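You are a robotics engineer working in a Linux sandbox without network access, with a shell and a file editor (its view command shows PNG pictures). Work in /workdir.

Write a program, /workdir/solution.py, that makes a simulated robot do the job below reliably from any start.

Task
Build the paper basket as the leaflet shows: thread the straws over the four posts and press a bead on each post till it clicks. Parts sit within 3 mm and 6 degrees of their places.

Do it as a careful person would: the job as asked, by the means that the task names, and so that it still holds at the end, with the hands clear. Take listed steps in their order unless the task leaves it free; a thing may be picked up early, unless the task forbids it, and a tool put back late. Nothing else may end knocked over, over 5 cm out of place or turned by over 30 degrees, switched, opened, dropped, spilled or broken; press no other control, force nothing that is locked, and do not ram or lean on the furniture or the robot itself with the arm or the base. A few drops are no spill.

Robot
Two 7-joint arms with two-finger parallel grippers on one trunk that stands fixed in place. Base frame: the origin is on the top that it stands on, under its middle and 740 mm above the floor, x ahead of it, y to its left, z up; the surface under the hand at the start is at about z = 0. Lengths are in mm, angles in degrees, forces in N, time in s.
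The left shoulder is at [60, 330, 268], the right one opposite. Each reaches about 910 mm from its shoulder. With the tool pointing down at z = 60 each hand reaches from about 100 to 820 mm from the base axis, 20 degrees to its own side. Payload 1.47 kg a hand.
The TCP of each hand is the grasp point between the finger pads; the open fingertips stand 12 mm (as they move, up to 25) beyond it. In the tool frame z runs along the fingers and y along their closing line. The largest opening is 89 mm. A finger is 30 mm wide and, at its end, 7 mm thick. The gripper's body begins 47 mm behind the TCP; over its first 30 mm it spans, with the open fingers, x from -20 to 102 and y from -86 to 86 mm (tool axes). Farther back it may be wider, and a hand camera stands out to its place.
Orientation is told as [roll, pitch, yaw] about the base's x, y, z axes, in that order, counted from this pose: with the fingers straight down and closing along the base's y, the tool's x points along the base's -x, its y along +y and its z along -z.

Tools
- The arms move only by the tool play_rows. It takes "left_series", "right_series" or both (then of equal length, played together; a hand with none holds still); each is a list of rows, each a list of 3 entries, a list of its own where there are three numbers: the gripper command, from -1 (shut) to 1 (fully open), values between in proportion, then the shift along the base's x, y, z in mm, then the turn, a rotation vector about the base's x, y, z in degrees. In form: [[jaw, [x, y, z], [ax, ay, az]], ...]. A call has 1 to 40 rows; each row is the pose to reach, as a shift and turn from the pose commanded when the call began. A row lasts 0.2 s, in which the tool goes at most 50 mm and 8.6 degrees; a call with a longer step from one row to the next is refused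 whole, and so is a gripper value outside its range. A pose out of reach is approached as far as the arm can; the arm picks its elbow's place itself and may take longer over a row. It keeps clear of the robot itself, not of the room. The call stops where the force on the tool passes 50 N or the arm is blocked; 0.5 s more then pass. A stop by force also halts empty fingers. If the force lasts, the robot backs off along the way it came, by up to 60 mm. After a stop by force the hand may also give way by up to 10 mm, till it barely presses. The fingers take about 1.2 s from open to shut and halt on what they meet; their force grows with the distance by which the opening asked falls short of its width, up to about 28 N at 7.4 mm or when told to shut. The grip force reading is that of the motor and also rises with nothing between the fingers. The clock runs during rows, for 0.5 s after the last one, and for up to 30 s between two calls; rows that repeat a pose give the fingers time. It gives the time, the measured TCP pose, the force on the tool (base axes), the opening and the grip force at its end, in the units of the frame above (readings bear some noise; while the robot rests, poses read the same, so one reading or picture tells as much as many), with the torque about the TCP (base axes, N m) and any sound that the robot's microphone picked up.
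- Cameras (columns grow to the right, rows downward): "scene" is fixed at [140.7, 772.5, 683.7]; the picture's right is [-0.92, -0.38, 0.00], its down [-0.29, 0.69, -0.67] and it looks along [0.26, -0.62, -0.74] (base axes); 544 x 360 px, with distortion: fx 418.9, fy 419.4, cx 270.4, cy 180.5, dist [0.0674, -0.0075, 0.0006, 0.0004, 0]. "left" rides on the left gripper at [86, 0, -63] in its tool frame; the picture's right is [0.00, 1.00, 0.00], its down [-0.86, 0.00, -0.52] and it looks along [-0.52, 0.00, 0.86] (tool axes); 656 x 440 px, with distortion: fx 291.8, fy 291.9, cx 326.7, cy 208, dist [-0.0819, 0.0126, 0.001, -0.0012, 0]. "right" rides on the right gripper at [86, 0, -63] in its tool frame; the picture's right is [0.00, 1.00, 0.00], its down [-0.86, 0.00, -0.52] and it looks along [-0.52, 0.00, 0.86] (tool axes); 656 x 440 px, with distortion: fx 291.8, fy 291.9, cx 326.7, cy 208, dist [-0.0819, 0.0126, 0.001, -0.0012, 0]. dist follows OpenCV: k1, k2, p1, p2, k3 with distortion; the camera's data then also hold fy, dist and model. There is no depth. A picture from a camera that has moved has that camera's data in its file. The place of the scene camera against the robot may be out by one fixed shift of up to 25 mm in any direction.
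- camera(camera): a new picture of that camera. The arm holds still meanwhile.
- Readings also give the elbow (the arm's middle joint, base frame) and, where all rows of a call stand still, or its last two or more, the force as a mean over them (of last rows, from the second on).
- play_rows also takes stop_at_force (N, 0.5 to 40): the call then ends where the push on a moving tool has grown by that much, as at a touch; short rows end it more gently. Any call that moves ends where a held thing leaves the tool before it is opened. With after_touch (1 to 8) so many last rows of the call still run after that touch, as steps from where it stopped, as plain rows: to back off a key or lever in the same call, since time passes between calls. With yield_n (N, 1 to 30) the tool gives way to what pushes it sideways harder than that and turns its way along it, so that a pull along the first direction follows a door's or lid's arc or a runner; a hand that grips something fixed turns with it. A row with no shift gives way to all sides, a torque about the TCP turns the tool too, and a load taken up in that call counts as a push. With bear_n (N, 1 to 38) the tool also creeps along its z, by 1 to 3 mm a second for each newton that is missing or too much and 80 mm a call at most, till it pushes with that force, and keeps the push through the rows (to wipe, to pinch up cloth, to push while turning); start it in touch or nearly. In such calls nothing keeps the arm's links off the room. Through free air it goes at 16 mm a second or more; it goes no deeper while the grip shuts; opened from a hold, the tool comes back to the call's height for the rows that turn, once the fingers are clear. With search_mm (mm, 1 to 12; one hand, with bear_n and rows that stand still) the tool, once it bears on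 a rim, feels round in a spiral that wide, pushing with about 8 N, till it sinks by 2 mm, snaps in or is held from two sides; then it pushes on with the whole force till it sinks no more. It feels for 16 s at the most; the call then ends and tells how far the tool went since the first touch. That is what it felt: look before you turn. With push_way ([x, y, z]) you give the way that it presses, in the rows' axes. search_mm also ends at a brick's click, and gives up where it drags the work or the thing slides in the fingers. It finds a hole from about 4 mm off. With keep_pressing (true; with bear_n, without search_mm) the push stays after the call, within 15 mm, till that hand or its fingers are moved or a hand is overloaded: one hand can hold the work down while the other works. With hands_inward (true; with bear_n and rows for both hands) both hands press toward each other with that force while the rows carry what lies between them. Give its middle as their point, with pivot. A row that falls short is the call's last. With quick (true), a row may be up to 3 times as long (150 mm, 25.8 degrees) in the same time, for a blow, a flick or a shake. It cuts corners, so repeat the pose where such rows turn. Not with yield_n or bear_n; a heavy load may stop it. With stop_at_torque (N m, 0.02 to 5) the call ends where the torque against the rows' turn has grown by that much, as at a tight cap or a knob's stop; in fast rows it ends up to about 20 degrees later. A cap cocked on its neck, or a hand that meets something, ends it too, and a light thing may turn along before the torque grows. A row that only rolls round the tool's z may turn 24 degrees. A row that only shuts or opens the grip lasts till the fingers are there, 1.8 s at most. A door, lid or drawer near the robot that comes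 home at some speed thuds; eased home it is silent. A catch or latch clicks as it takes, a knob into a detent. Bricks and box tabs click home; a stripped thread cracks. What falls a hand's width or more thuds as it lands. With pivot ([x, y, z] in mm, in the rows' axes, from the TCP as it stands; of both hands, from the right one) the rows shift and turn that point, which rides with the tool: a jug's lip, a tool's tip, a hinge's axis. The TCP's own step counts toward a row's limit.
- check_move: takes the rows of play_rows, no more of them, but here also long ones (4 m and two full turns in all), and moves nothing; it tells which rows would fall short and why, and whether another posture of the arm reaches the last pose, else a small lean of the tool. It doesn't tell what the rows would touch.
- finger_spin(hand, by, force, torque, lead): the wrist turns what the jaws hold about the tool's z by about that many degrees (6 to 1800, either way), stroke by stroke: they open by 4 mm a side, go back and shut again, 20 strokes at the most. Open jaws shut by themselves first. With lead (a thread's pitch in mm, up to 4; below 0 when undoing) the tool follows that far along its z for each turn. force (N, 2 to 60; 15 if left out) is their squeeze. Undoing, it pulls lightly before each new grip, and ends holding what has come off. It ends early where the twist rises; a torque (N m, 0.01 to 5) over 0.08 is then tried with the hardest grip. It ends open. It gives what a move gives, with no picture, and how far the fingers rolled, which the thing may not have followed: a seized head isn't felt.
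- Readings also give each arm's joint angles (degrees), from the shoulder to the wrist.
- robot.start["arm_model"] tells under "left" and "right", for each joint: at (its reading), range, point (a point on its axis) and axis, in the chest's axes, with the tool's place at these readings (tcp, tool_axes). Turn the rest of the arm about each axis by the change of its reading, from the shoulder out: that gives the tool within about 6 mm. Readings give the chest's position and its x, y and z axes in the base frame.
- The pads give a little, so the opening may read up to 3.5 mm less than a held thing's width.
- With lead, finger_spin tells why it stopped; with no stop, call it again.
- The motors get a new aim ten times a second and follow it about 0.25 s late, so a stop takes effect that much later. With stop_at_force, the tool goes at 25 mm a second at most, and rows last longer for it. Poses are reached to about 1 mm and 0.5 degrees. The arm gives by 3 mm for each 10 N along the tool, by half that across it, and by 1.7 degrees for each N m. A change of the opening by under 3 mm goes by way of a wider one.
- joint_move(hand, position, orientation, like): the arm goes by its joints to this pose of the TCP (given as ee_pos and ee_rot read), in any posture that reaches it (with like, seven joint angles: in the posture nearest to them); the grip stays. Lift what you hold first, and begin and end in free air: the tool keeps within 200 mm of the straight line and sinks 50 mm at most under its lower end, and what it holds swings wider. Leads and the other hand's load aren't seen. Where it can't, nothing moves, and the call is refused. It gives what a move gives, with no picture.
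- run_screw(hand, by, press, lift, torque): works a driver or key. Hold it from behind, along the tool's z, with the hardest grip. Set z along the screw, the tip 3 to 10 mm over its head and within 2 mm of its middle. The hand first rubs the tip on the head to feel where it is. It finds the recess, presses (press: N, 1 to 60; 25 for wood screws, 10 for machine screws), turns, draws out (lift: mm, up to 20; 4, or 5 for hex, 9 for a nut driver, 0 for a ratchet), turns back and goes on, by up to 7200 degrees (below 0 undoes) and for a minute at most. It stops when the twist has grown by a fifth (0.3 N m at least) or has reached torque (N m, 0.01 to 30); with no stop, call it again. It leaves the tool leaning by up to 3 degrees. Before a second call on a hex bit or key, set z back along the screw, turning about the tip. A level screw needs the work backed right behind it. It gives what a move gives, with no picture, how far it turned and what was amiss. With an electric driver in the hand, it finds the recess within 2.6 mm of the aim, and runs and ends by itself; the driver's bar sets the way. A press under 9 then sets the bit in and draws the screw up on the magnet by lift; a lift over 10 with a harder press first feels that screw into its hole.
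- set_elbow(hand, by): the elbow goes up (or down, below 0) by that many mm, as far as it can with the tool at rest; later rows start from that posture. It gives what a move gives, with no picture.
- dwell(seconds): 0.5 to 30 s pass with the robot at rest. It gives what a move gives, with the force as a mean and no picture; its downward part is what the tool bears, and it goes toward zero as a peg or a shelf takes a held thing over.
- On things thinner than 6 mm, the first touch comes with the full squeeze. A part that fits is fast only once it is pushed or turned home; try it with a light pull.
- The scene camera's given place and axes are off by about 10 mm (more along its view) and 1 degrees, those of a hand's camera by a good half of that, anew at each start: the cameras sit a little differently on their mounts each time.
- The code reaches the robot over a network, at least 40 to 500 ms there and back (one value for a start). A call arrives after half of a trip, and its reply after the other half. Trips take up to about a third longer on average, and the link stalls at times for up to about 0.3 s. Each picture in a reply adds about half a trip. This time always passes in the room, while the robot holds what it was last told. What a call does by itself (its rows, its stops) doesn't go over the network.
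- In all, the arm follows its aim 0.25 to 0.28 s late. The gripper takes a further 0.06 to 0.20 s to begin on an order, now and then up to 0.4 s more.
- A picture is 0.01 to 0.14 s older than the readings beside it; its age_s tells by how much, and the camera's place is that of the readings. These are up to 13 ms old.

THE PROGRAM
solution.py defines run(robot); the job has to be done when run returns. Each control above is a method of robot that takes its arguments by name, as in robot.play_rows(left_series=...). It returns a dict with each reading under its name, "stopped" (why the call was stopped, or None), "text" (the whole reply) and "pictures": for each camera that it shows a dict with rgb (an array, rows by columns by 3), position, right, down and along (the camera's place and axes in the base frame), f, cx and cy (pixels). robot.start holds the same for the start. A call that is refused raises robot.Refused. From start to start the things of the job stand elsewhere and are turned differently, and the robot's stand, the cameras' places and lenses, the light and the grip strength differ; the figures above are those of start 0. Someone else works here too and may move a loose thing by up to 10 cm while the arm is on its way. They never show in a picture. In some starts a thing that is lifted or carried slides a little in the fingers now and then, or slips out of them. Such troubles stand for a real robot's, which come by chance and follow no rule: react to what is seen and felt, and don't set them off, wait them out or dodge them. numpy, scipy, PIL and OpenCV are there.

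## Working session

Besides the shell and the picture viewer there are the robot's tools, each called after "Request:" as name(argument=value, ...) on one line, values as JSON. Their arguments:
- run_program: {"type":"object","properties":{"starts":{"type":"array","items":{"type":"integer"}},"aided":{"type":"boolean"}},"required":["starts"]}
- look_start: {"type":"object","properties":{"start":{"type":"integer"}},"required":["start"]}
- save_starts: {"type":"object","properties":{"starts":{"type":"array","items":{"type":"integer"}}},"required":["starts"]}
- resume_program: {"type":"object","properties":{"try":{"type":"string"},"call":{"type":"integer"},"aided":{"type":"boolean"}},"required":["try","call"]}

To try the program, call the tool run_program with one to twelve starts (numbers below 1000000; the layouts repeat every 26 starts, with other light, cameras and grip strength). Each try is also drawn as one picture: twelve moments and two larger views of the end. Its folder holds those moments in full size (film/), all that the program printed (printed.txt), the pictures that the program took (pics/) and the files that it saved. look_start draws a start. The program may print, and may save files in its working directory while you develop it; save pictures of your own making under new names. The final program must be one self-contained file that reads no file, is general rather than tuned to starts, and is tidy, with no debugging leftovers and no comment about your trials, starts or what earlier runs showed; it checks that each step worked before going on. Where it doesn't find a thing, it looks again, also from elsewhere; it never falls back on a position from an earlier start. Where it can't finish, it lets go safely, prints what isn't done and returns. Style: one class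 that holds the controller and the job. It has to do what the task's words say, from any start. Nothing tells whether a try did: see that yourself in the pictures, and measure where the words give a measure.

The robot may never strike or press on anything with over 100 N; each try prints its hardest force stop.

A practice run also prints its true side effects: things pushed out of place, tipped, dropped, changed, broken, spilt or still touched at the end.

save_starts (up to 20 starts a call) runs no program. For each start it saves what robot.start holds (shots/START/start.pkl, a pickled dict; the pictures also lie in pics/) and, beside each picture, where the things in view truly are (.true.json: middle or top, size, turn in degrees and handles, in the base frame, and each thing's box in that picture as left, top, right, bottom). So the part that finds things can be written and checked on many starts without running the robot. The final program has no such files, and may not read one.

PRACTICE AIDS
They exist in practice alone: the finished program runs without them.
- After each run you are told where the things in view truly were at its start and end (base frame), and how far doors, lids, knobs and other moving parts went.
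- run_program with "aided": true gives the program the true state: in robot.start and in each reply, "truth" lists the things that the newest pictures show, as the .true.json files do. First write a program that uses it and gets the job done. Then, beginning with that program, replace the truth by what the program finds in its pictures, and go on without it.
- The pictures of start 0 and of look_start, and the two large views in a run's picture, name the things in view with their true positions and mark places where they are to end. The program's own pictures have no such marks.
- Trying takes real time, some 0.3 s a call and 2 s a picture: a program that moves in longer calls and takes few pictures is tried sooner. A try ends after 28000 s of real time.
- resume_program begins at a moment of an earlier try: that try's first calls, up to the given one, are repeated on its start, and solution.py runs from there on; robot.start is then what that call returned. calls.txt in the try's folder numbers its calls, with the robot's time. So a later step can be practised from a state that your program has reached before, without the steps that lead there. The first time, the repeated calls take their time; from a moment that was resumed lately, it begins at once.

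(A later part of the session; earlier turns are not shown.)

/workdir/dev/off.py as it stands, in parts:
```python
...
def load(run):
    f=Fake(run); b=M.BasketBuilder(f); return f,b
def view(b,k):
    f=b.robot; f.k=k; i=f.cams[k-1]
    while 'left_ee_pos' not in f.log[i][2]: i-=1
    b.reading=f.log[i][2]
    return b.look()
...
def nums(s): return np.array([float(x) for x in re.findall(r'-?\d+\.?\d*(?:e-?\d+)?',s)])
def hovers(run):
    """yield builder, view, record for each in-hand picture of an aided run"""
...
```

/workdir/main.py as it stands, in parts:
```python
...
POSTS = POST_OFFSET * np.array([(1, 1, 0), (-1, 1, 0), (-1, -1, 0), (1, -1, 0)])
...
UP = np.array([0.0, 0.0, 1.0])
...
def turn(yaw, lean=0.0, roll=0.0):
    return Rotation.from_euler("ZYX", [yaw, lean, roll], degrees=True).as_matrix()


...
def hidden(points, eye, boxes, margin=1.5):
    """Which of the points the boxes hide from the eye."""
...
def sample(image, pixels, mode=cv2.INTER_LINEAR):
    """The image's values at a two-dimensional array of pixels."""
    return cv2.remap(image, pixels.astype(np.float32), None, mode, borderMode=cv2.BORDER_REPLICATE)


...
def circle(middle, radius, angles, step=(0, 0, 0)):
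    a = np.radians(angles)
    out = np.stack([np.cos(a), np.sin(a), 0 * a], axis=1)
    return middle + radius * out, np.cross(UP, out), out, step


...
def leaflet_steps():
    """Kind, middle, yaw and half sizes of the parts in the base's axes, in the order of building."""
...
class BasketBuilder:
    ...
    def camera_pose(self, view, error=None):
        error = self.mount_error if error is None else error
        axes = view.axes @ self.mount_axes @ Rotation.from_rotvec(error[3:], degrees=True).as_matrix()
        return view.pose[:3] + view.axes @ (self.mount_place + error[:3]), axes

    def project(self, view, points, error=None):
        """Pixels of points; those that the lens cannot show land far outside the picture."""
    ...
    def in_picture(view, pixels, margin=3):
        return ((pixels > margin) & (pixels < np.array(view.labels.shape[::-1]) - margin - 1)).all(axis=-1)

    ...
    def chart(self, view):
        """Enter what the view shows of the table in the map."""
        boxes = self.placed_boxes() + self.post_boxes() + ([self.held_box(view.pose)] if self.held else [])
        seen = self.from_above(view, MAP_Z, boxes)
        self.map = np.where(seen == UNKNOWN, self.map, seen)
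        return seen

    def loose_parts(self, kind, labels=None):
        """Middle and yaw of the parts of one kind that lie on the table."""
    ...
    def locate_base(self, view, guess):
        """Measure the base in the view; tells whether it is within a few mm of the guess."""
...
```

```bash
cd /workdir && sed -n 1,20p runs/012_start2/printed.txt | cut -c1-250; sed -n 255,400p runs/012_start2/printed.txt | cut -c1-200
```

```text
      .2 t6 [339.3, 259.9, 230.4] [0.0, -0.1, -89.9] F [0.1, 0.0, -0.7] op 25.5  
      .3 pic 1 
      .4 t14 [328.1, 249.9, 124.9] [0.1, 0.1, 63.3] F [-0.3, -0.2, 0.4] op 25.5  
      .5 pic 2 
      .6 t18 [328.2, 249.9, 189.8] [-0.2, 15.0, 163.1] F [0.0, -0.8, -0.1] op 25.5  
      .7 pic 3 
      .8 t22 [328.1, 249.8, 124.7] [-0.1, -0.1, -96.6] F [0.5, 0.9, 0.3] op 25.5  
      .9 pic 4 
      .10 t24 [291.0, 429.5, 219.4] [0.1, 0.0, -89.8] F [0.1, 0.4, 0.3] op 25.5  
      .11 pic 5 
      .12 t27 [289.8, 90.5, 219.1] [0.1, 0.1, -89.9] F [0.3, -0.5, -0.2] op 25.5  
      .13 pic 6 
calibration [327.31 247.27 -92.37  -1.23  -0.84  -3.36   0.25  -0.1    0.18] 1438 1553
blue [([259.0, 418.5], 92), ([316.2, 30.0], 102)]
black [([177.2, 50.5], 96), ([236.7, 49.0], 84), ([311.1, 446.7], 108), ([365.4, 425.5], 90)]
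purple [([194.7, 396.9], 58), ([435.6, 39.8], 98)]
teal [([390.5, 79.0], 92), ([428.3, 452.1], 79)]
bead [([183.5, 238.3], 0), ([215.1, 200.4], 0), ([232.0, 308.4], 0), ([319.6, 152.4], 0)]
part 0
      .15 t37 [316.5, 29.8, 119.7] [-0.1, 0.0, 102.1] F [0.4, -0.3, 0.0] op 25.5  
part 10
      .191 t330 [319.8, 156.1, 119.8] [0.0, -0.1, 86.3] F [0.7, 0.0, -0.1] op 30.0  
      .192 pic 43 
  seen bead [319.2 154.7] 0.0 grip [ 320.5  155.8   27.  -273.8    0.     0. ] 0 30.0 3.2 0
      .193 t333 [319.8, 155.2, 46.9] [-0.1, -0.4, 86.3] F [-0.7, -0.9, 0.2] op 30.0  
      .194 t334 [319.3, 154.5, 26.9] [-0.1, -0.4, 86.3] F [0.6, 0.2, -0.4] op 30.0 {'stop_at_force': 4} 
      .195 t336 [319.4, 154.4, 27.1] [-0.1, -0.4, 86.3] F [0.1, 0.4, 0.1] op 17.0  
      .196 t338 [318.4, 154.4, 120.1] [-0.2, -0.3, 86.3] F [-0.4, -1.3, 0.1] op 17.0  
      .197 t340 [356.4, 246.4, 118.9] [0.0, -0.3, 87.7] F [0.0, 0.4, 0.6] op 17.0  
      .198 pic 44 ['HELD [ 2.5  0.3 19.9] tilt 0']
  free [ 1.13  0.04 21.73  4.65  0.  ] 50 60
  in hand [-0.15  0.   19.6   0.    0.  ] [ 1.06  0.05 21.8   4.62  0.  ] 50 60
  base [327.73 247.36 -92.45] 49 61
  base [327.74 247.36 -92.45] 49 61
      .199 t342 [375.7, 194.2, 109.9] [-0.3, -4.9, 87.4] F [0.1, 0.0, -0.5] op 17.0  
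      .200 t346 [375.8, 194.2, 91.0] [-0.4, -4.8, 87.4] F [-0.1, -0.2, 0.1] op 17.0 {'stop_at_force': 3} ['heard: snap', 'stopped in row 15 (left hand): touch']
  pressed 3 -1.3
  home [ 0.2 -0.4 -1.3 -0.1 -0.2 -0.4] -15.3
      .201 t348 [375.8, 194.2, 91.0] [-0.4, -4.8, 87.4] F [0.4, -0.1, 1.0] op 29.9  
      .202 t349 [375.1, 194.4, 120.7] [-0.4, -4.8, 87.4] F [0.2, -0.3, -0.2] op 29.9  
      .203 pic 45 ['black straw [331. 295.  25.] y-3.0 t0', 'wooden bead [376. 194.  71.] y-2.0 t0']
  share 1.0
part 11
      .205 t357 [192.6, 156.6, 120.0] [0.4, 35.2, -114.4] F [-0.6, -0.4, 0.5] op 29.9  
      .206 pic 46 
  base [329.59 245.55 -92.8 ] 95 100
  seen bead [185.1 239.7] 0.0 grip [ 212.6  201.    31.1 -114.6   35.     0. ] 0 30.0 6.8 1
      .208 t361 [152.2, 152.3, 119.9] [0.5, 50.1, -110.7] F [0.3, 0.4, -1.2] op 29.9  
      .209 pic 47 
  base [329.6  246.29 -92.72] 76 112
  base [329.61 246.3  -92.73] 75 112
  seen bead [186.  240.9] 0.0 grip [ 181.7  230.8   29.6 -110.8   50.     0. ] 0 30.0 7.5 1
      .210 t364 [182.8, 231.3, 50.0] [0.3, 50.2, -110.7] F [0.5, -1.1, -0.5] op 29.9  
      .211 t366 [183.0, 231.9, 29.5] [0.4, 50.1, -110.7] F [0.3, 0.8, 0.4] op 29.9 {'stop_at_force': 4} 
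      .212 t368 [182.9, 232.1, 29.5] [0.4, 50.0, -110.7] F [0.2, 0.4, -0.5] op 17.0  
      .213 t370 [152.1, 153.8, 120.3] [0.4, 50.1, -110.7] F [0.2, -0.1, -0.3] op 17.0  
  lay down at [ 172.  122.   30. -111.   50.    0.]
      .215 t372 [172.6, 121.2, 49.9] [0.5, 50.0, -110.7] F [-0.2, -0.4, -0.1] op 17.0  
      .216 t374 [172.2, 121.1, 29.6] [0.4, 50.0, -110.7] F [0.4, 0.2, 0.6] op 17.0 {'stop_at_force': 3} ['stopped in row 6 (left hand): touch']
      .217 t376 [172.4, 121.5, 29.5] [0.4, 50.0, -110.7] F [0.6, 0.3, -0.4] op 29.7  
      .218 t378 [173.1, 121.9, 119.1] [0.4, 49.9, -110.7] F [-0.4, 0.5, -0.5] op 29.7  
      .219 pic 48 ['wooden bead [175. 129.   8.] y-20.0 t0']
      .221 t382 [174.7, 129.1, 120.3] [0.0, 0.0, -120.3] F [0.5, 0.3, -0.1] op 29.7  
      .222 pic 49 
  seen bead [174.7 127.9] 0.0 grip [ 175.3  128.    27.  -120.3    0.     0. ] 0 30.0 30.0 0
      .223 t384 [174.5, 127.8, 47.1] [-0.1, 0.1, -120.3] F [0.6, -0.5, -0.5] op 29.7  
      .224 t386 [174.3, 127.6, 27.0] [0.0, 0.0, -120.3] F [0.5, 0.0, 0.1] op 29.7 {'stop_at_force': 4} 
      .225 t388 [174.2, 127.6, 27.0] [0.0, 0.0, -120.3] F [-0.3, 0.7, 0.3] op 17.7  
      .226 t390 [174.7, 127.6, 120.4] [0.0, 0.0, -120.3] F [-0.8, 0.5, 0.9] op 17.7  
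      .227 t392 [360.0, 244.7, 119.6] [0.1, -0.1, -92.6] F [0.0, -0.1, 0.0] op 17.7  
      .228 pic 50 ['HELD [ 1.3 -0.1 19.6] tilt 0']
  free [-0.67  0.11 22.09  3.85  0.  ] 36 60
  in hand [ 0.56  0.   19.5   0.    0.  ] [-0.    0.19 21.34  0.    0.  ] 32 60
  base [328.62 246.57 -92.49] 53 61
      .229 t394 [380.5, 294.9, 109.8] [0.1, -0.1, -92.7] F [-0.7, -0.2, -0.6] op 17.7  
      .230 t398 [380.1, 294.0, 90.6] [0.0, -0.1, -92.7] F [-0.1, 0.5, -0.9] op 17.7 {'stop_at_force': 3} ['heard: snap', 'stopped in row 15 (left hand): touch']
  pressed 3 -1.2
  home [-0.5 -0.4 -1.2 -0.2 -0.1  0. ] -15.2
      .231 t400 [380.2, 294.0, 90.6] [0.0, -0.1, -92.7] F [0.7, -0.6, -0.9] op 30.1  
      .232 t401 [379.9, 294.4, 120.0] [0.1, -0.1, -92.7] F [0.0, 0.3, -0.3] op 30.1  
      .233 pic 51 ['wooden bead [380. 295.  71.] y8.0 t0']
  share 1.0
part 12
      .235 t410 [244.3, 403.9, 120.5] [0.0, 50.0, 83.7] F [0.8, 0.0, 0.1] op 30.1  
      .236 pic 52 
  base [328.51 245.91 -92.33] 134 140
  seen bead [231.8 308.4] 0.0 grip [ 234.3  320.4   29.6 -276.3   50.     0. ] 0 30.0 2.8 1
      .237 t412 [233.4, 317.1, 51.0] [0.2, 50.0, 83.9] F [-0.2, -0.5, -0.6] op 30.1  
      .238 t414 [233.4, 317.5, 29.4] [0.2, 50.0, 83.9] F [0.1, -0.4, 0.1] op 30.1 {'stop_at_force': 4} 
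      .239 t416 [233.4, 317.6, 29.5] [0.2, 49.9, 83.9] F [0.0, 0.2, 0.1] op 17.9  
      .240 t418 [242.6, 401.3, 121.0] [0.1, 49.9, 83.9] F [-0.6, 0.4, -0.1] op 17.9  
  lay down at [ 277.  418.   30. -276.   50.    0.]
      .242 t420 [276.2, 418.3, 49.3] [0.1, 49.9, 83.9] F [0.5, 0.2, 0.1] op 17.9  
      .243 t422 [276.7, 418.1, 29.2] [0.2, 49.9, 83.9] F [0.1, -0.2, 0.3] op 17.9 {'stop_at_force': 3} ['stopped in row 6 (left hand): touch']
      .244 t423 [276.6, 418.0, 29.2] [0.2, 49.9, 83.9] F [0.4, -0.5, 0.2] op 29.4  
      .245 t425 [275.7, 418.2, 119.8] [0.1, 49.6, 83.9] F [-0.7, 0.8, 0.5] op 29.4  
      .246 pic 53 ['wooden bead [276. 410.   8.] y23.0 t0']
      .248 t434 [192.5, 153.6, 119.5] [0.1, 35.3, -114.9] F [0.3, 0.1, 0.8] op 29.4  
      .249 pic 54 
  base [329.5  247.11 -92.3 ] 94 94
      .250 t438 [290.2, 430.8, 218.6] [0.1, 0.0, -90.0] F [1.0, -0.6, -0.3] op 29.4  
      .251 pic 55 
      .252 t442 [289.4, 90.4, 219.5] [0.1, 0.1, -90.0] F [0.3, -0.8, 0.2] op 29.4  
      .253 pic 56 
      .254 t448 [320.2, 381.6, 219.8] [-0.4, 0.1, 121.7] F [-0.7, 0.3, 0.6] op 29.4  ['left hand out of reach, approached as far as the arm can: row 20 (row 20: joint 6, 7 at its end (1 is at the shou
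      .255 pic 57 
      .256 t452 [290.1, 90.3, 219.8] [0.2, -0.2, 89.9] F [0.5, 0.3, -0.1] op 29.4  
      .257 pic 58 
      .258 left hand would fall short: row 5, 6, 7, 8, 9, 10, 11, 12, 13 (row 5: joint 6, 7 at its end (1 is at the shoulder); short by 38.0 mm and 0.0 degrees; 
      .259 left hand would fall short: row 4, 5, 6, 7, 8, 9, 10, 11, 12, 13 (row 4: joint 6, 7 at its end (1 is at the shoulder); short by 42.0 mm and 1.0 degree
      .260 left hand would fall short: row 7, 8, 9, 10, 11, 12, 13 (row 7: joint 6, 7 at its end (1 is at the shoulder); short by 14.0 mm and 0.0 degrees; anothe
      .262 t457 [275.0, 410.8, 120.2] [0.3, 0.2, 125.4] F [0.0, -0.8, 0.1] op 29.4  
      .263 pic 59 
  seen bead [275.4 410.9] 0.0 grip [ 276.1  410.7   27.  -234.5    0.     0. ] 0 30.0 24.9 0
      .264 t460 [274.7, 410.9, 46.9] [0.4, 0.1, 125.4] F [0.5, -0.5, 0.1] op 29.4  
      .265 t461 [275.9, 410.8, 28.2] [0.3, 0.1, 125.4] F [0.8, 0.1, -0.9] op 29.4 {'stop_at_force': 4} 
      .266 t463 [275.9, 410.9, 28.2] [0.3, 0.1, 125.4] F [-0.6, 0.5, 0.1] op 17.7  
      .267 t465 [275.7, 410.7, 120.0] [0.3, 0.1, 125.4] F [0.2, 0.5, 0.2] op 17.7  
      .268 t470 [300.3, 247.9, 119.9] [0.5, 0.0, -92.6] F [0.3, -0.1, -0.7] op 17.7  
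      .269 pic 60 ['HELD [ 1.1 -0.5 20.9] tilt 1']
  free [-0.21 -0.02 22.13  2.88 -0.  ] 39 60
  in hand [-0.3  0.  20.7  0.   0. ] [ 1.11 -0.08 20.7   0.   -0.  ] 35 60
  base [328.93 246.79 -92.38] 52 103
  base [328.92 246.81 -92.39] 52 103
      .270 t472 [329.8, 247.3, 189.2] [0.1, 15.2, -107.2] F [-0.6, 0.7, -0.7] op 17.7  
      .271 pic 61 ['HELD [ 0.6 -0.6 20. ] tilt 15']
  base [329.3  247.47 -92.24] 105 115
      .272 t478 [298.5, 248.2, 119.9] [0.3, 0.0, -92.4] F [0.2, 0.7, 0.7] op 17.7  
      .273 pic 62 ['HELD [ 0.8  0.4 19.9] tilt 0']
  free [-0.02 -0.01 21.93  2.84 -0.  ] 40 60
  in hand [-0.3  0.  20.7  0.   0. ] [ 1.16 -0.06 20.7   0.   -0.  ] 34 60
  base [328.58 247.3  -92.23] 80 103
  base [328.58 247.3  -92.23] 81 103
      .274 t480 [280.2, 298.5, 109.6] [0.3, 0.1, -92.5] F [0.1, 0.0, 0.1] op 17.7  
      .275 t484 [280.6, 298.2, 91.7] [0.3, 0.1, -92.5] F [0.1, 0.4, 0.1] op 17.7 {'stop_at_force': 3} ['heard: snap', 'stopped in row 15 (left hand): touch']
  pressed 3 0.5
  home [ 0.   0.2  0.5 -0.3  0.1  0.3] -13.5
      .276 t486 [280.6, 298.2, 91.6] [0.3, 0.1, -92.5] F [0.3, 0.1, 0.6] op 29.5  
      .277 t487 [281.1, 298.3, 120.0] [0.3, 0.1, -92.5] F [0.6, -0.7, -1.2] op 29.5  
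      .278 pic 63 ['wooden bead [281. 299.  71.] y166.0 t0']
  share 1.0
part 13
      .280 t492 [192.6, 153.9, 120.0] [0.2, 34.8, -115.1] F [0.1, -0.7, -1.4] op 29.5  
      .281 pic 64 
  base [330.64 246.55 -92.36] 104 109
      .282 t496 [290.1, 429.6, 220.4] [0.1, -0.1, -90.0] F [0.1, -0.7, -1.7] op 29.5  
      .283 pic 65 
      .284 t500 [290.3, 89.5, 219.6] [0.1, 0.0, -90.1] F [-0.7, -1.2, -0.1] op 29.5  
      .285 pic 66 
      .286 t506 [319.8, 381.7, 219.4] [0.1, -0.3, 121.6] F [0.2, -0.4, 0.1] op 29.5  ['left hand out of reach, approached as far as the arm can: row 20 (row 20: joint 6, 7 at its end (1 is at the shou
      .287 pic 67 
      .288 t510 [289.0, 89.1, 219.8] [-0.3, 0.2, 90.0] F [-0.4, -0.3, -0.6] op 29.5  
      .289 pic 68 
      .291 t517 [193.1, 155.2, 120.4] [-0.3, 35.5, -114.8] F [0.2, -0.6, 0.7] op 29.5  
      .292 pic 69 
  base [329.72 247.37 -92.21] 110 114
      .293 t522 [290.4, 428.7, 219.4] [-0.2, 0.3, -90.2] F [0.2, 0.2, 0.6] op 29.5  
      .294 pic 70 
      .295 t526 [291.3, 90.3, 221.0] [-0.2, 0.3, -90.1] F [-0.4, -0.1, -0.4] op 29.5  
      .296 pic 71 
      .297 left hand would fall short: row 4, 5, 6, 7, 8, 9, 10 (row 4: joint 1 at its end (1 is at the shoulder); short by 12.0 mm and 3.0 degrees; another post
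      .298 left hand would fall short: row 5, 6, 7, 8, 9, 10, 11 (row 5: joint 1 at its end (1 is at the shoulder); short by 18.0 mm and 6.0 degrees; another pos
      .299 left hand would fall short: row 4, 5, 6, 7, 8, 9, 10, 11, 12, 13, 14 (row 4: joint 1 at its end (1 is at the shoulder); short by 20.0 mm and 7.0 degre
      .300 left hand would fall short: row 6, 7, 8, 9, 10 (row 6: joint 1, 6 at its end (1 is at the shoulder); short by 22.0 mm and 7.0 degrees; another posture
      .301 left hand would fall short: row 14, 15, 16, 17, 18, 19, 20 (row 14: joint 6, 7 at its end (1 is at the shoulder); short by 9.0 mm and 8.0 degrees; ano
      .302 left hand would fall short: row 7, 8, 9, 10, 11 (row 7: joint 1 at its end (1 is at the shoulder); short by 20.0 mm and 8.0 degrees; another posture o
```

```bash
cd /workdir && sed -n 360,450p runs/012_start4/printed.txt | cut -c1-200; python3 -c "
import pickle,numpy as np
np.set_printoptions(suppress=True,linewidth=200,precision=0)
for s in (2,4,7):
  log=pickle.load(open('runs/012_start%d/log.pkl'%s,'rb'))
  J=np.array([r['left_joint angles'] for n,kw,r in log if 'left_joint angles' in r]); print(s,J.min(0),J.max(0))
"
```

```text
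  base [320.59 214.74 -90.22] 67 149
  base [320.62 214.74 -90.23] 67 149
      .285 t418 [319.5, 214.2, 188.9] [0.0, 14.8, -113.8] F [-0.5, 0.2, 0.5] op 30.1  
      .286 pic 53 
  base [319.03 214.77 -90.34] 98 118
  base [319.03 214.78 -90.34] 97 118
      .288 t426 [224.6, 14.3, 120.1] [-0.1, -0.2, -122.2] F [1.0, -0.5, 0.3] op 30.1  
      .289 pic 54 
  seen bead [223.8  15. ] 0.0 grip [ 224.    14.2   27.  -122.6    0.     0. ] 0 30.0 5.6 0
      .290 t429 [223.7, 15.2, 47.1] [-0.3, -0.2, -122.2] F [-0.1, 0.7, -0.4] op 30.1  
      .291 t430 [223.0, 14.6, 26.9] [-0.2, -0.2, -122.2] F [0.5, -0.6, 0.2] op 30.1 {'stop_at_force': 4} 
      .292 t432 [223.1, 14.4, 27.1] [-0.1, -0.2, -122.2] F [-0.7, -1.3, -0.3] op 17.0  
      .293 t434 [222.6, 13.9, 120.1] [0.1, 0.2, -122.2] F [0.0, -0.5, 0.6] op 17.0  
      .294 t436 [288.7, 215.6, 117.9] [-0.1, 0.0, -90.1] F [-0.7, 0.2, -0.7] op 17.0  
      .295 pic 55 ['HELD [ 4.4  0.3 18.9] tilt 1']
  free [ 3.02 -0.27 21.09  1.58 -0.  ] 38 60
  in hand [ 0.98  0.   19.6   0.    0.  ] [ 4.38 -0.28 19.6   0.    0.  ] 40 60
  base [318.69 214.61 -90.22] 58 103
  base [318.68 214.63 -90.24] 57 103
      .296 t438 [318.7, 215.3, 190.8] [0.3, 15.1, -113.5] F [0.3, -0.1, 1.0] op 17.0  
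      .297 pic 56 ['HELD [ 4.7  0.4 19.7] tilt 16']
  base [319.  214.7 -90.3] 99 118
  base [319.   214.7  -90.31] 99 118
      .298 t445 [288.3, 214.8, 120.8] [0.1, 0.1, -90.0] F [0.0, -0.4, 0.5] op 17.0  
      .299 pic 57 ['HELD [ 4.2 -0.3 19.8] tilt 1']
  free [ 3.63 -0.29 20.55  2.45 -0.  ] 39 60
  in hand [ 0.98  0.   19.6   0.    0.  ] [ 4.47 -0.33 19.6   0.    0.  ] 36 60
  base [319.47 214.37 -90.29] 42 103
  base [319.54 214.27 -90.22] 40 103
      .300 t447 [320.4, 213.7, 190.4] [0.0, 15.1, -113.8] F [0.8, 0.4, -0.5] op 17.0  
      .301 pic 58 ['HELD [ 4.2 -0.1 19.2] tilt 16']
  base [319.3  214.82 -90.39] 98 118
  base [319.3  214.82 -90.39] 98 118
      .302 t454 [288.6, 213.3, 120.5] [0.2, 0.0, -90.2] F [0.8, 0.2, 0.4] op 17.0  
      .303 pic 59 ['HELD [ 4.7  0.3 19.5] tilt 1']
  free [ 3.69 -0.27 20.47  1.96 -0.  ] 39 60
  in hand [ 0.98  0.   19.6   0.    0.  ] [ 4.44 -0.3  19.6   0.   -0.  ] 39 60
  base [318.73 213.76 -90.35] 45 103
  base [318.66 213.86 -90.42] 42 103
      .304 t457 [318.9, 214.1, 189.5] [0.0, 14.9, -113.7] F [0.5, 0.0, -0.2] op 17.0  
      .305 pic 60 ['HELD [ 5.   0.2 19.4] tilt 16']
  base [319.27 214.65 -90.43] 96 118
  base [319.27 214.66 -90.43] 97 118
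      .306 t463 [288.2, 215.4, 119.6] [0.1, 0.0, -90.1] F [-0.1, -0.1, -0.4] op 17.0  
      .307 pic 61 ['HELD [ 4.6 -0.2 19.6] tilt 1']
  free [ 3.7  -0.29 20.34  1.14 -0.  ] 39 60
  in hand [ 0.98  0.   19.6   0.    0.  ] [ 4.38 -0.31 19.6   0.    0.  ] 39 60
  base [318.93 214.41 -90.18] 55 103
  base [318.92 214.42 -90.19] 53 103
      .308 t466 [319.0, 213.6, 190.5] [0.1, 15.1, -113.8] F [0.0, -0.1, 0.2] op 17.0  
      .309 pic 62 ['HELD [ 4.4  0.2 19.3] tilt 16']
  base [319.25 214.83 -90.3 ] 94 118
  base [319.24 214.83 -90.3 ] 96 118
  NOT PLACED
  lay down at [ 320.  330.   27. -114.    0.    0.]
      .311 t472 [319.4, 331.4, 46.4] [0.1, -0.1, -113.8] F [0.2, 0.2, -0.4] op 17.0  
      .312 t474 [320.5, 330.1, 26.9] [0.1, -0.1, -113.9] F [-0.3, -0.2, -0.7] op 17.0 {'stop_at_force': 3} ['stopped in row 6 (left hand): touch']
      .313 t476 [320.5, 330.1, 26.8] [0.1, -0.1, -113.8] F [-0.7, 0.4, -0.5] op 30.1  
      .314 t477 [319.4, 330.6, 120.2] [0.1, -0.1, -113.8] F [-0.5, -0.9, 0.9] op 30.1  
      .315 pic 63 ['wooden bead [322. 334.   8.] y20.0 t0']
      .317 t480 [321.7, 333.2, 120.1] [0.0, -0.1, -119.3] F [-0.4, 0.9, 0.0] op 30.1  
      .318 pic 64 
  base [318.22 214.2  -91.  ] 80 103
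  base [318.21 214.2  -90.99] 79 102
  seen bead [321.5 333.1] 0.0 grip [ 321.6  333.1   27.  -119.3    0.     0. ] 0 30.0 9.3 0
      .319 t482 [322.0, 332.4, 46.8] [-0.1, -0.2, -119.2] F [-0.4, 0.4, -0.7] op 30.1  
      .320 t484 [321.9, 333.6, 27.1] [0.0, -0.1, -119.2] F [-0.4, 0.1, -0.5] op 30.1 {'stop_at_force': 4} 
      .321 t485 [321.8, 333.6, 27.1] [0.0, -0.1, -119.3] F [0.7, 0.1, -0.3] op 17.0  
      .322 t487 [321.6, 331.1, 119.0] [0.1, -0.1, -119.2] F [-0.9, 0.4, 0.8] op 17.0  
      .323 t489 [287.8, 214.3, 120.5] [-0.1, 0.0, -90.7] F [0.1, -0.7, -0.5] op 17.0  
      .324 pic 65 ['HELD [-0.3  0.2 19.5] tilt 1']
  free [-1.21 -0.26 20.15  0.99 -0.  ] 39 60
  in hand [-0.53  0.   19.6   0.    0.  ] [-0.69 -0.28 19.6   0.    0.  ] 41 60
  base [318.97 214.17 -90.28] 49 103
  base [318.95 214.2  -90.3 ] 46 103
      .325 t491 [318.4, 214.1, 190.4] [0.1, 15.1, -113.8] F [-0.3, 0.1, -0.4] op 17.0  
      .326 pic 66 ['HELD [-1.  -0.1 19.8] tilt 16']
  base [319.73 214.69 -90.42] 94 118
  base [319.73 214.69 -90.42] 94 118
      .327 t498 [289.1, 215.2, 120.1] [-0.1, 0.0, -90.3] F [0.1, -0.7, 0.8] op 17.0  
      .328 pic 67 ['HELD [-0.2 -0.1 19.1] tilt 1']
  free [-1.23 -0.26 20.17  1.39 -0.  ] 38 60
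  in hand [-0.53  0.   19.6   0.    0.  ] [-0.7  -0.29 19.6   0.   -0.  ] 39 60
  base [318.87 214.42 -90.3 ] 57 103
  base [318.88 214.42 -90.3 ] 57 103
      .329 t500 [317.9, 215.4, 189.1] [0.2, 15.1, -113.7] F [0.5, -0.6, -0.2] op 17.0  
      .330 pic 68 ['HELD [-0.1  0.  19.8] tilt 16']
  base [319.15 214.81 -90.43] 98 118
  base [319.15 214.81 -90.44] 98 118
      .331 t508 [289.4, 215.6, 119.3] [-0.1, 0.0, -90.4] F [0.0, -0.1, -0.6] op 17.0  
      .332 pic 69 ['HELD [-0.6  0.6 19.3] tilt 1']
2 [ -61.  -74. -108.  115.  -30.  -95. -175.] [176.  26. 115. 179. 172.  88. 152.]
4 [ -50.  -86.  -72.  111.  -71.   21. -175.] [126.  24. 103. 179.  74. 104. 174.]
7 [ -91.  -52.  -39.  126.  -27.   21. -175.] [ 78.  21. 126. 181.  42.  87. 175.]
```

```bash
cd /workdir && cat dev/off.py; cat dev/t9.py; cat dev/mont.py
```

```text
"""offline replay helpers"""
import pickle,glob,sys,importlib,cv2,numpy as np
sys.path.insert(0,'/workdir')
import main as M
np.set_printoptions(suppress=True,linewidth=200,precision=2)
class Fake:
    def __init__(s,run):
        s.log=pickle.load(open(run+'/log.pkl','rb')); s.files=sorted(glob.glob(run+'/pics/*_left.png'))
        s.cams=[i for i,e in enumerate(s.log) if e[0]=='camera' and e[1].get('camera')=='left']
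        s.start=s.log[0][2]; s.Refused=Exception
    def camera(s,camera):
        rep=dict(s.log[s.cams[s.k-1]][2]); p=dict(rep['pictures']['left']); p['rgb']=cv2.imread(s.files[s.k])[...,::-1].copy()
        return {'pictures':{'left':p}}
def load(run):
    f=Fake(run); b=M.BasketBuilder(f); return f,b
def view(b,k):
    f=b.robot; f.k=k; i=f.cams[k-1]
    while 'left_ee_pos' not in f.log[i][2]: i-=1
    b.reading=f.log[i][2]
    return b.look()
def draw(b,v,pts,box=None,sc=5,extra=None,gamma=0.7):
    im=(np.clip(v.image*0.6,0,1)**gamma*255).astype(np.uint8)[...,::-1]
    px=b.project(v,pts)
    if box is None:
        c=px.mean(0).astype(int); box=(c[0]-45,c[1]-45,c[0]+45,c[1]+45)
    x0,y0,x1,y1=box
    im=cv2.copyMakeBorder(im,100,100,100,100,0)
    c=cv2.resize(im[y0+100:y1+100,x0+100:x1+100],None,fx=sc,fy=sc,interpolation=cv2.INTER_CUBIC)
    for P,col in ((px,(0,0,255)),(extra,(0,255,0))):
        if P is None: continue
        for p in P: cv2.circle(c,tuple(((p-[x0,y0]+0.5)*sc-0.5).round().astype(int).tolist()),1,col,-1)
    return c[::-1,::-1].copy()
import re
from types import SimpleNamespace
def nums(s): return np.array([float(x) for x in re.findall(r'-?\d+\.?\d*(?:e-?\d+)?',s)])
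def hovers(run):
    """yield builder, view, record for each in-hand picture of an aided run"""
    f,b=load(run); part=0; k=None; recs=[]
    for l in open(run+'/printed.txt'):
        if l.startswith('calibration'): cal=nums(l.split(']')[0])
        elif l.startswith('part '): part=int(l.split()[1])
        elif re.match(r'\s+\.\d+ pic',l): k=int(l.split()[2])
        elif l.startswith('  in hand'): recs.append((part,k,nums(l.split(']')[0])))
    b.mount_error=cal[3:]
    for part,k,guess in recs:
        v=view(b,k); T=f.log[f.cams[k-1]][2]['truth']
        tb=[t for t in T if t['name']=='basket base']
        if not tb: continue
        base=np.array([*tb[0]['centre'][:2],tb[0]['yaw']],float)
        H=[((np.array(t['centre'])-v.pose[:3])@v.axes,t) for t in T]
        h,t=min(H,key=lambda a:np.linalg.norm(a[0]-[0,0,20]))
        kind='bead' if part>=10 else M.LAYERS[part//2]
        b.base=base; b.placed=[placed(b,i) for i in range(part)]
        b.held=SimpleNamespace(kind=kind,middle=guess[:3],axes=M.TOOL_DOWN,half=M.BEAD_HALF if part>=10 else M.STRAW_HALF,width=13)
        yield b,v,SimpleNamespace(run=run[-10:],part=part,k=k,kind=kind,guess=guess,true=h,base=base,thing=t)
def placed(b,i): return M.leaflet_steps()[i]
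from off import *
from main import *
import io,contextlib,sys,time
for s in (3,5,11,16):
    f,b=load(f'/workdir/runs/011_start{s}')
    vs=[view(b,k) for k in range(1,7)]
    b.base=b.spot_base(vs[0]); numbers=guess=np.r_[b.base,np.zeros(6)]
    for some, windows in ((vs[:4], (26, 16, 8, 4)), (vs, (8, 4, 2.5))):
        numbers, good, total = b.fit(some, numbers, b.base_outline, b.place_base, windows, lambda n: (n - guess) / [50, 50, 50, 8, 8, 8, 1, 1, 1], mount=True)
    print(s,numbers,good,total)
    E=[];seen=set()
    for b,v,r in hovers(f'/workdir/runs/011_start{s}'):
        if (r.part,r.guess[0]) in seen: continue
        seen.add((r.part,r.guess[0]))
        b.mount_error=numbers[3:]
        with contextlib.redirect_stdout(io.StringIO()) as o:
            n=b.measure_straw(v) if r.part<10 else b.measure_bead(v)
            g=o.getvalue().split()[-2:]
            t=time.time(); sp=b.spot_base(v); t=time.time()-t
            ok=b.locate_base(v,r.base+[3,-2,1])
        eb=np.r_[b.base[:2]-r.base[:2],0]@v.axes
        E.append(np.r_[n[:3]-r.true,n[3:],eb[:2]])
        if r.part>=8: print(' ',r.part,r.kind[:4],E[-1],g,ok,o.getvalue().split()[-2:],'spot',None if sp is None else sp-r.base,round(t,1))
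    print('straws mean',np.mean(E[:10],0),'sd',np.std(E[:10],0)); print('beads mean',np.mean(E[10:],0),'sd',np.std(E[10:],0))
import sys,cv2,numpy as np
# usage: mont.py out cols scale rot files...
out,cols,sc,rot=sys.argv[1],int(sys.argv[2]),float(sys.argv[3]),int(sys.argv[4])
ims=[]
for f in sys.argv[5:]:
    im=cv2.imread(f)
    if rot: im=im[::-1,::-1].copy()
    im=cv2.resize(im,None,fx=sc,fy=sc,interpolation=cv2.INTER_CUBIC if sc>1 else cv2.INTER_AREA)
    cv2.putText(im,f.split('/')[-1][:-4],(5,18),0,0.6,(0,0,255),2); ims.append(im)
H=max(i.shape[0] for i in ims);W=max(i.shape[1] for i in ims)
ims=[cv2.copyMakeBorder(i,0,H-i.shape[0],0,W-i.shape[1],0) for i in ims]
while len(ims)%cols: ims.append(np.zeros_like(ims[0]))
cv2.imwrite(out,np.vstack([np.hstack(ims[i:i+cols]) for i in range(0,len(ims),cols)]))
```

```bash
cd /workdir/dev && cat >> off.py <<'EOF'
def show(b,v,sc=2,gamma=0.7,box=None):
    m,res=b.last_fit; _,pts,px,out=m[0]
    im=(np.clip(v.image*0.6,0,1)**gamma*255).astype(np.uint8)[...,::-1]
    x0,y0,x1,y1=box or (0,0,656,440)
    c=cv2.resize(im[y0:y1,x0:x1],None,fx=sc,fy=sc,interpolation=cv2.INTER_CUBIC)
    for p,r in zip(px,res):
        cv2.circle(c,tuple(((p-[x0,y0]+0.5)*sc-0.5).round().astype(int).tolist()),1,(0,255,0) if abs(r)<0.8 else (0,0,255),-1)
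    return c[::-1,::-1].copy()
EOF
cat > t10.py <<'EOF'
from off import *
from main import *
import io,contextlib
ims=[]
for b,v,r in hovers('/workdir/runs/012_start4'):
    if r.k in (57,) or (r.part==11 and len(ims)==0):
        b.locate_base(v,r.base); print(r.k,r.part,r.base)
        ims.append(show(b,v,2,box=(0,40,656,440)))
cv2.imwrite('/tmp/a.png',np.vstack(ims))
EOF
python3 t10.py
```

```text
  base [319.03 214.88 -90.01] 51 61
  base [319.03 214.88 -90.01] 51 61
50 11 [319. 215. -90.]
  base [319.45 214.41 -90.31] 39 103
  base [319.56 214.28 -90.22] 40 103
57 12 [319. 215. -90.]
```

View /tmp/a.png

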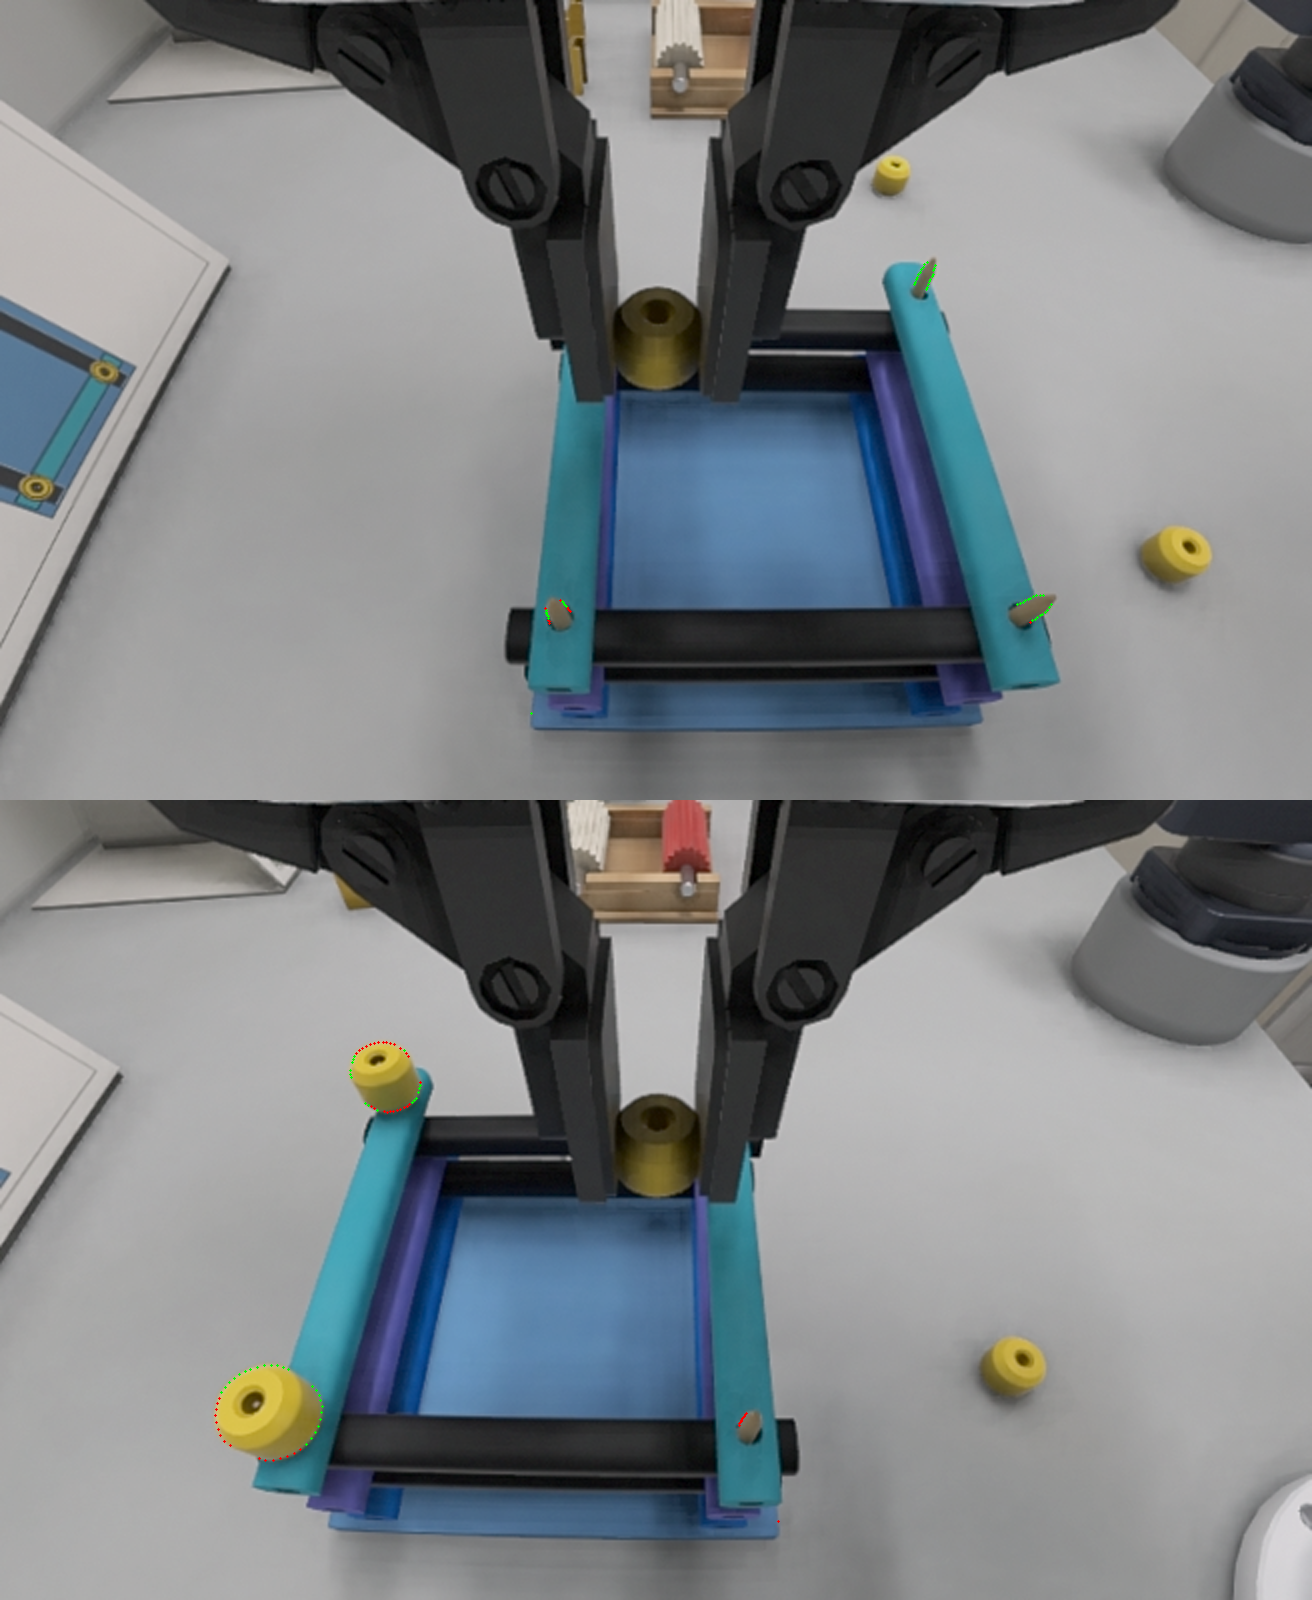

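```bash
cd /workdir/dev && cat >> off.py <<'EOF'
PAL=np.array([[0,0,0],[170,170,170],[230,170,90],[90,140,190],[255,0,255],[255,60,0],[50,50,50],[200,60,120],[180,180,0],[0,220,240]],np.uint8)
def lab(l): return PAL[l]
def mapimg(m): return PAL[m][::-1,::-1].copy()
EOF
cat > t11.py <<'EOF'
from off import *
from main import *
f,b=load('/workdir/runs/012_start2')
b.mount_error=np.array([-1.23,-0.84,-3.36,0.25,-0.1,0.18]); b.base=np.array([329,247,-92.3]); b.placed=leaflet_steps()[:12]
rows=[]
for k in (54,56,58):
    v=view(b,k); seen=b.chart(v); print(k,b.loose_parts('bead',seen))
    rows.append(np.hstack([cv2.imread(f.files[k])[::-1,::-1],cv2.resize(mapimg(seen)[120:560,150:600],(450,440))]))
cv2.imwrite('/tmp/a.png',np.vstack(rows))
EOF
python3 t11.py
```

```text
54 []
56 []
58 [(array([214.6 , 201.61]), 0.0)]
```

View /tmp/a.png

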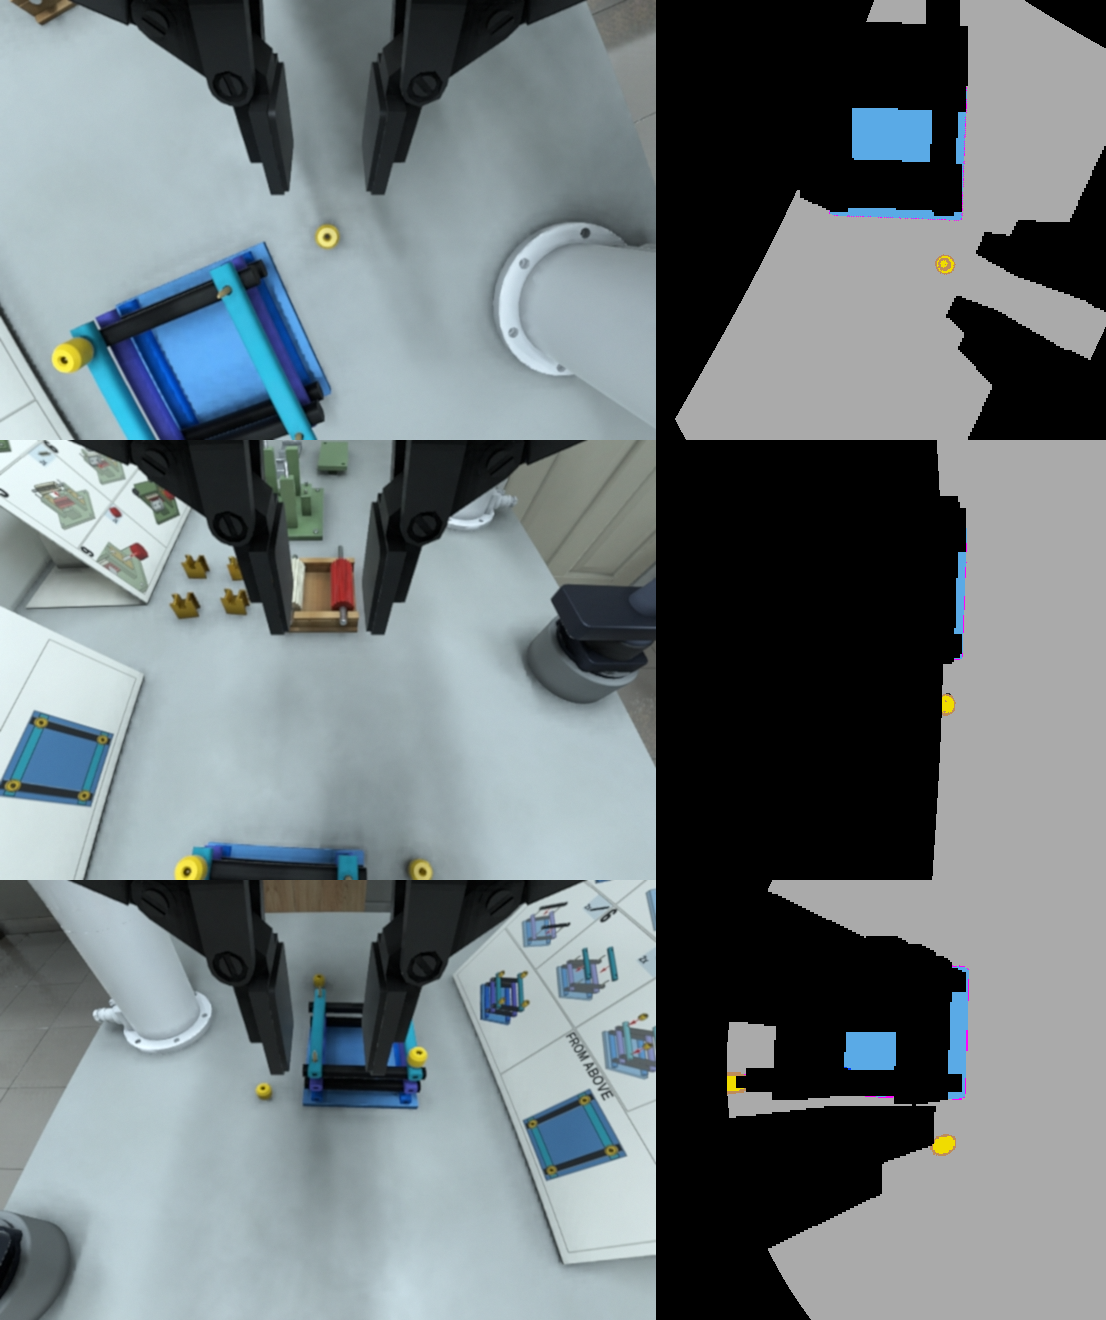

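```bash
cd /workdir/dev && cat > t12.py <<'EOF'
from off import *
from main import *
import glob
for run in sorted(glob.glob('/workdir/runs/01[12]_start*')):
    f,b=load(run)
    cal=[nums(l.split(']')[0]) for l in open(run+'/printed.txt') if l.startswith('calibration')][-1]
    b.mount_error=cal[3:]
    S={}
    for k in range(1,len(f.cams)+1,3):
        v=view(b,k); T=f.log[f.cams[k-1]][2]['truth']
        hsv=cv2.cvtColor(cv2.GaussianBlur(v.image,(0,0),0.7),cv2.COLOR_RGB2HSV)
        for t in T:
            c=np.array(t['centre'],float)
            if t['name'] in('wooden bead','bearing block') and c[2]<20:
                pts=circle(c+UP*5,4.5,np.arange(0,360,30))[0]
            elif t['name']=='basket base':
                pts=np.array([np.r_[c[:2],z]+turn(t['yaw'])@p for p in POSTS for z in (66,68,70)])
                pts=pts[:0] if k>45 else pts
            else: continue
            if not len(pts): continue
            px=b.project(v,pts); ok=b.in_picture(v,px)&~hidden(pts,b.camera_pose(v)[0],v.hand[2:],4)
            if ok.any():
                h=sample(hsv,px[ok][None],cv2.INTER_NEAREST)[0]; h=h[(h[:,0]>10)&(h[:,0]<90)&(h[:,1]>0.1)]
                S.setdefault(t['name'],[]).append(h)
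    print(run[-10:],' | '.join('%s h%s s%s v%s'%(n[:8],*[np.percentile(np.concatenate(s)[:,i],[3,50,97]).round(2 if i else 0) for i in range(3)]) for n,s in sorted(S.items()) if len(np.concatenate(s))))
EOF
python3 t12.py
```

```text
11_start11 basket b h[33. 37. 50.] s[0.21 0.35 0.42] v[0.5  0.63 0.89] | wooden b h[46. 47. 49.] s[0.65 0.78 0.85] v[0.91 1.25 1.47]
11_start16 basket b h[32. 36. 41.] s[0.22 0.39 0.43] v[0.51 0.69 1.04] | wooden b h[45. 47. 48.] s[0.66 0.81 0.87] v[0.85 1.17 1.4 ]
011_start3 basket b h[34. 37. 43.] s[0.18 0.36 0.42] v[0.43 0.71 0.95] | wooden b h[44. 47. 49.] s[0.57 0.78 0.88] v[0.8  1.29 1.62]
011_start5 basket b h[33. 36. 40.] s[0.14 0.37 0.43] v[0.47 0.59 0.78] | wooden b h[45. 47. 49.] s[0.61 0.79 0.87] v[0.81 1.26 1.47]
012_start2 basket b h[34. 37. 41.] s[0.16 0.35 0.43] v[0.56 0.7  0.91] | wooden b h[44. 47. 48.] s[0.48 0.75 0.83] v[0.76 1.27 1.62]
012_start4 basket b h[34. 37. 46.] s[0.27 0.37 0.43] v[0.48 0.68 0.9 ] | wooden b h[45. 47. 53.] s[0.45 0.75 0.83] v[0.95 1.27 1.46]
012_start6 basket b h[30. 36. 40.] s[0.15 0.37 0.42] v[0.57 0.67 0.87] | wooden b h[45. 47. 50.] s[0.49 0.76 0.84] v[0.94 1.23 1.54]
012_start7 basket b h[34. 37. 46.] s[0.18 0.38 0.6 ] v[0.44 0.68 0.98] | wooden b h[46. 51. 62.] s[0.48 0.74 0.83] v[0.89 1.14 1.22]
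```

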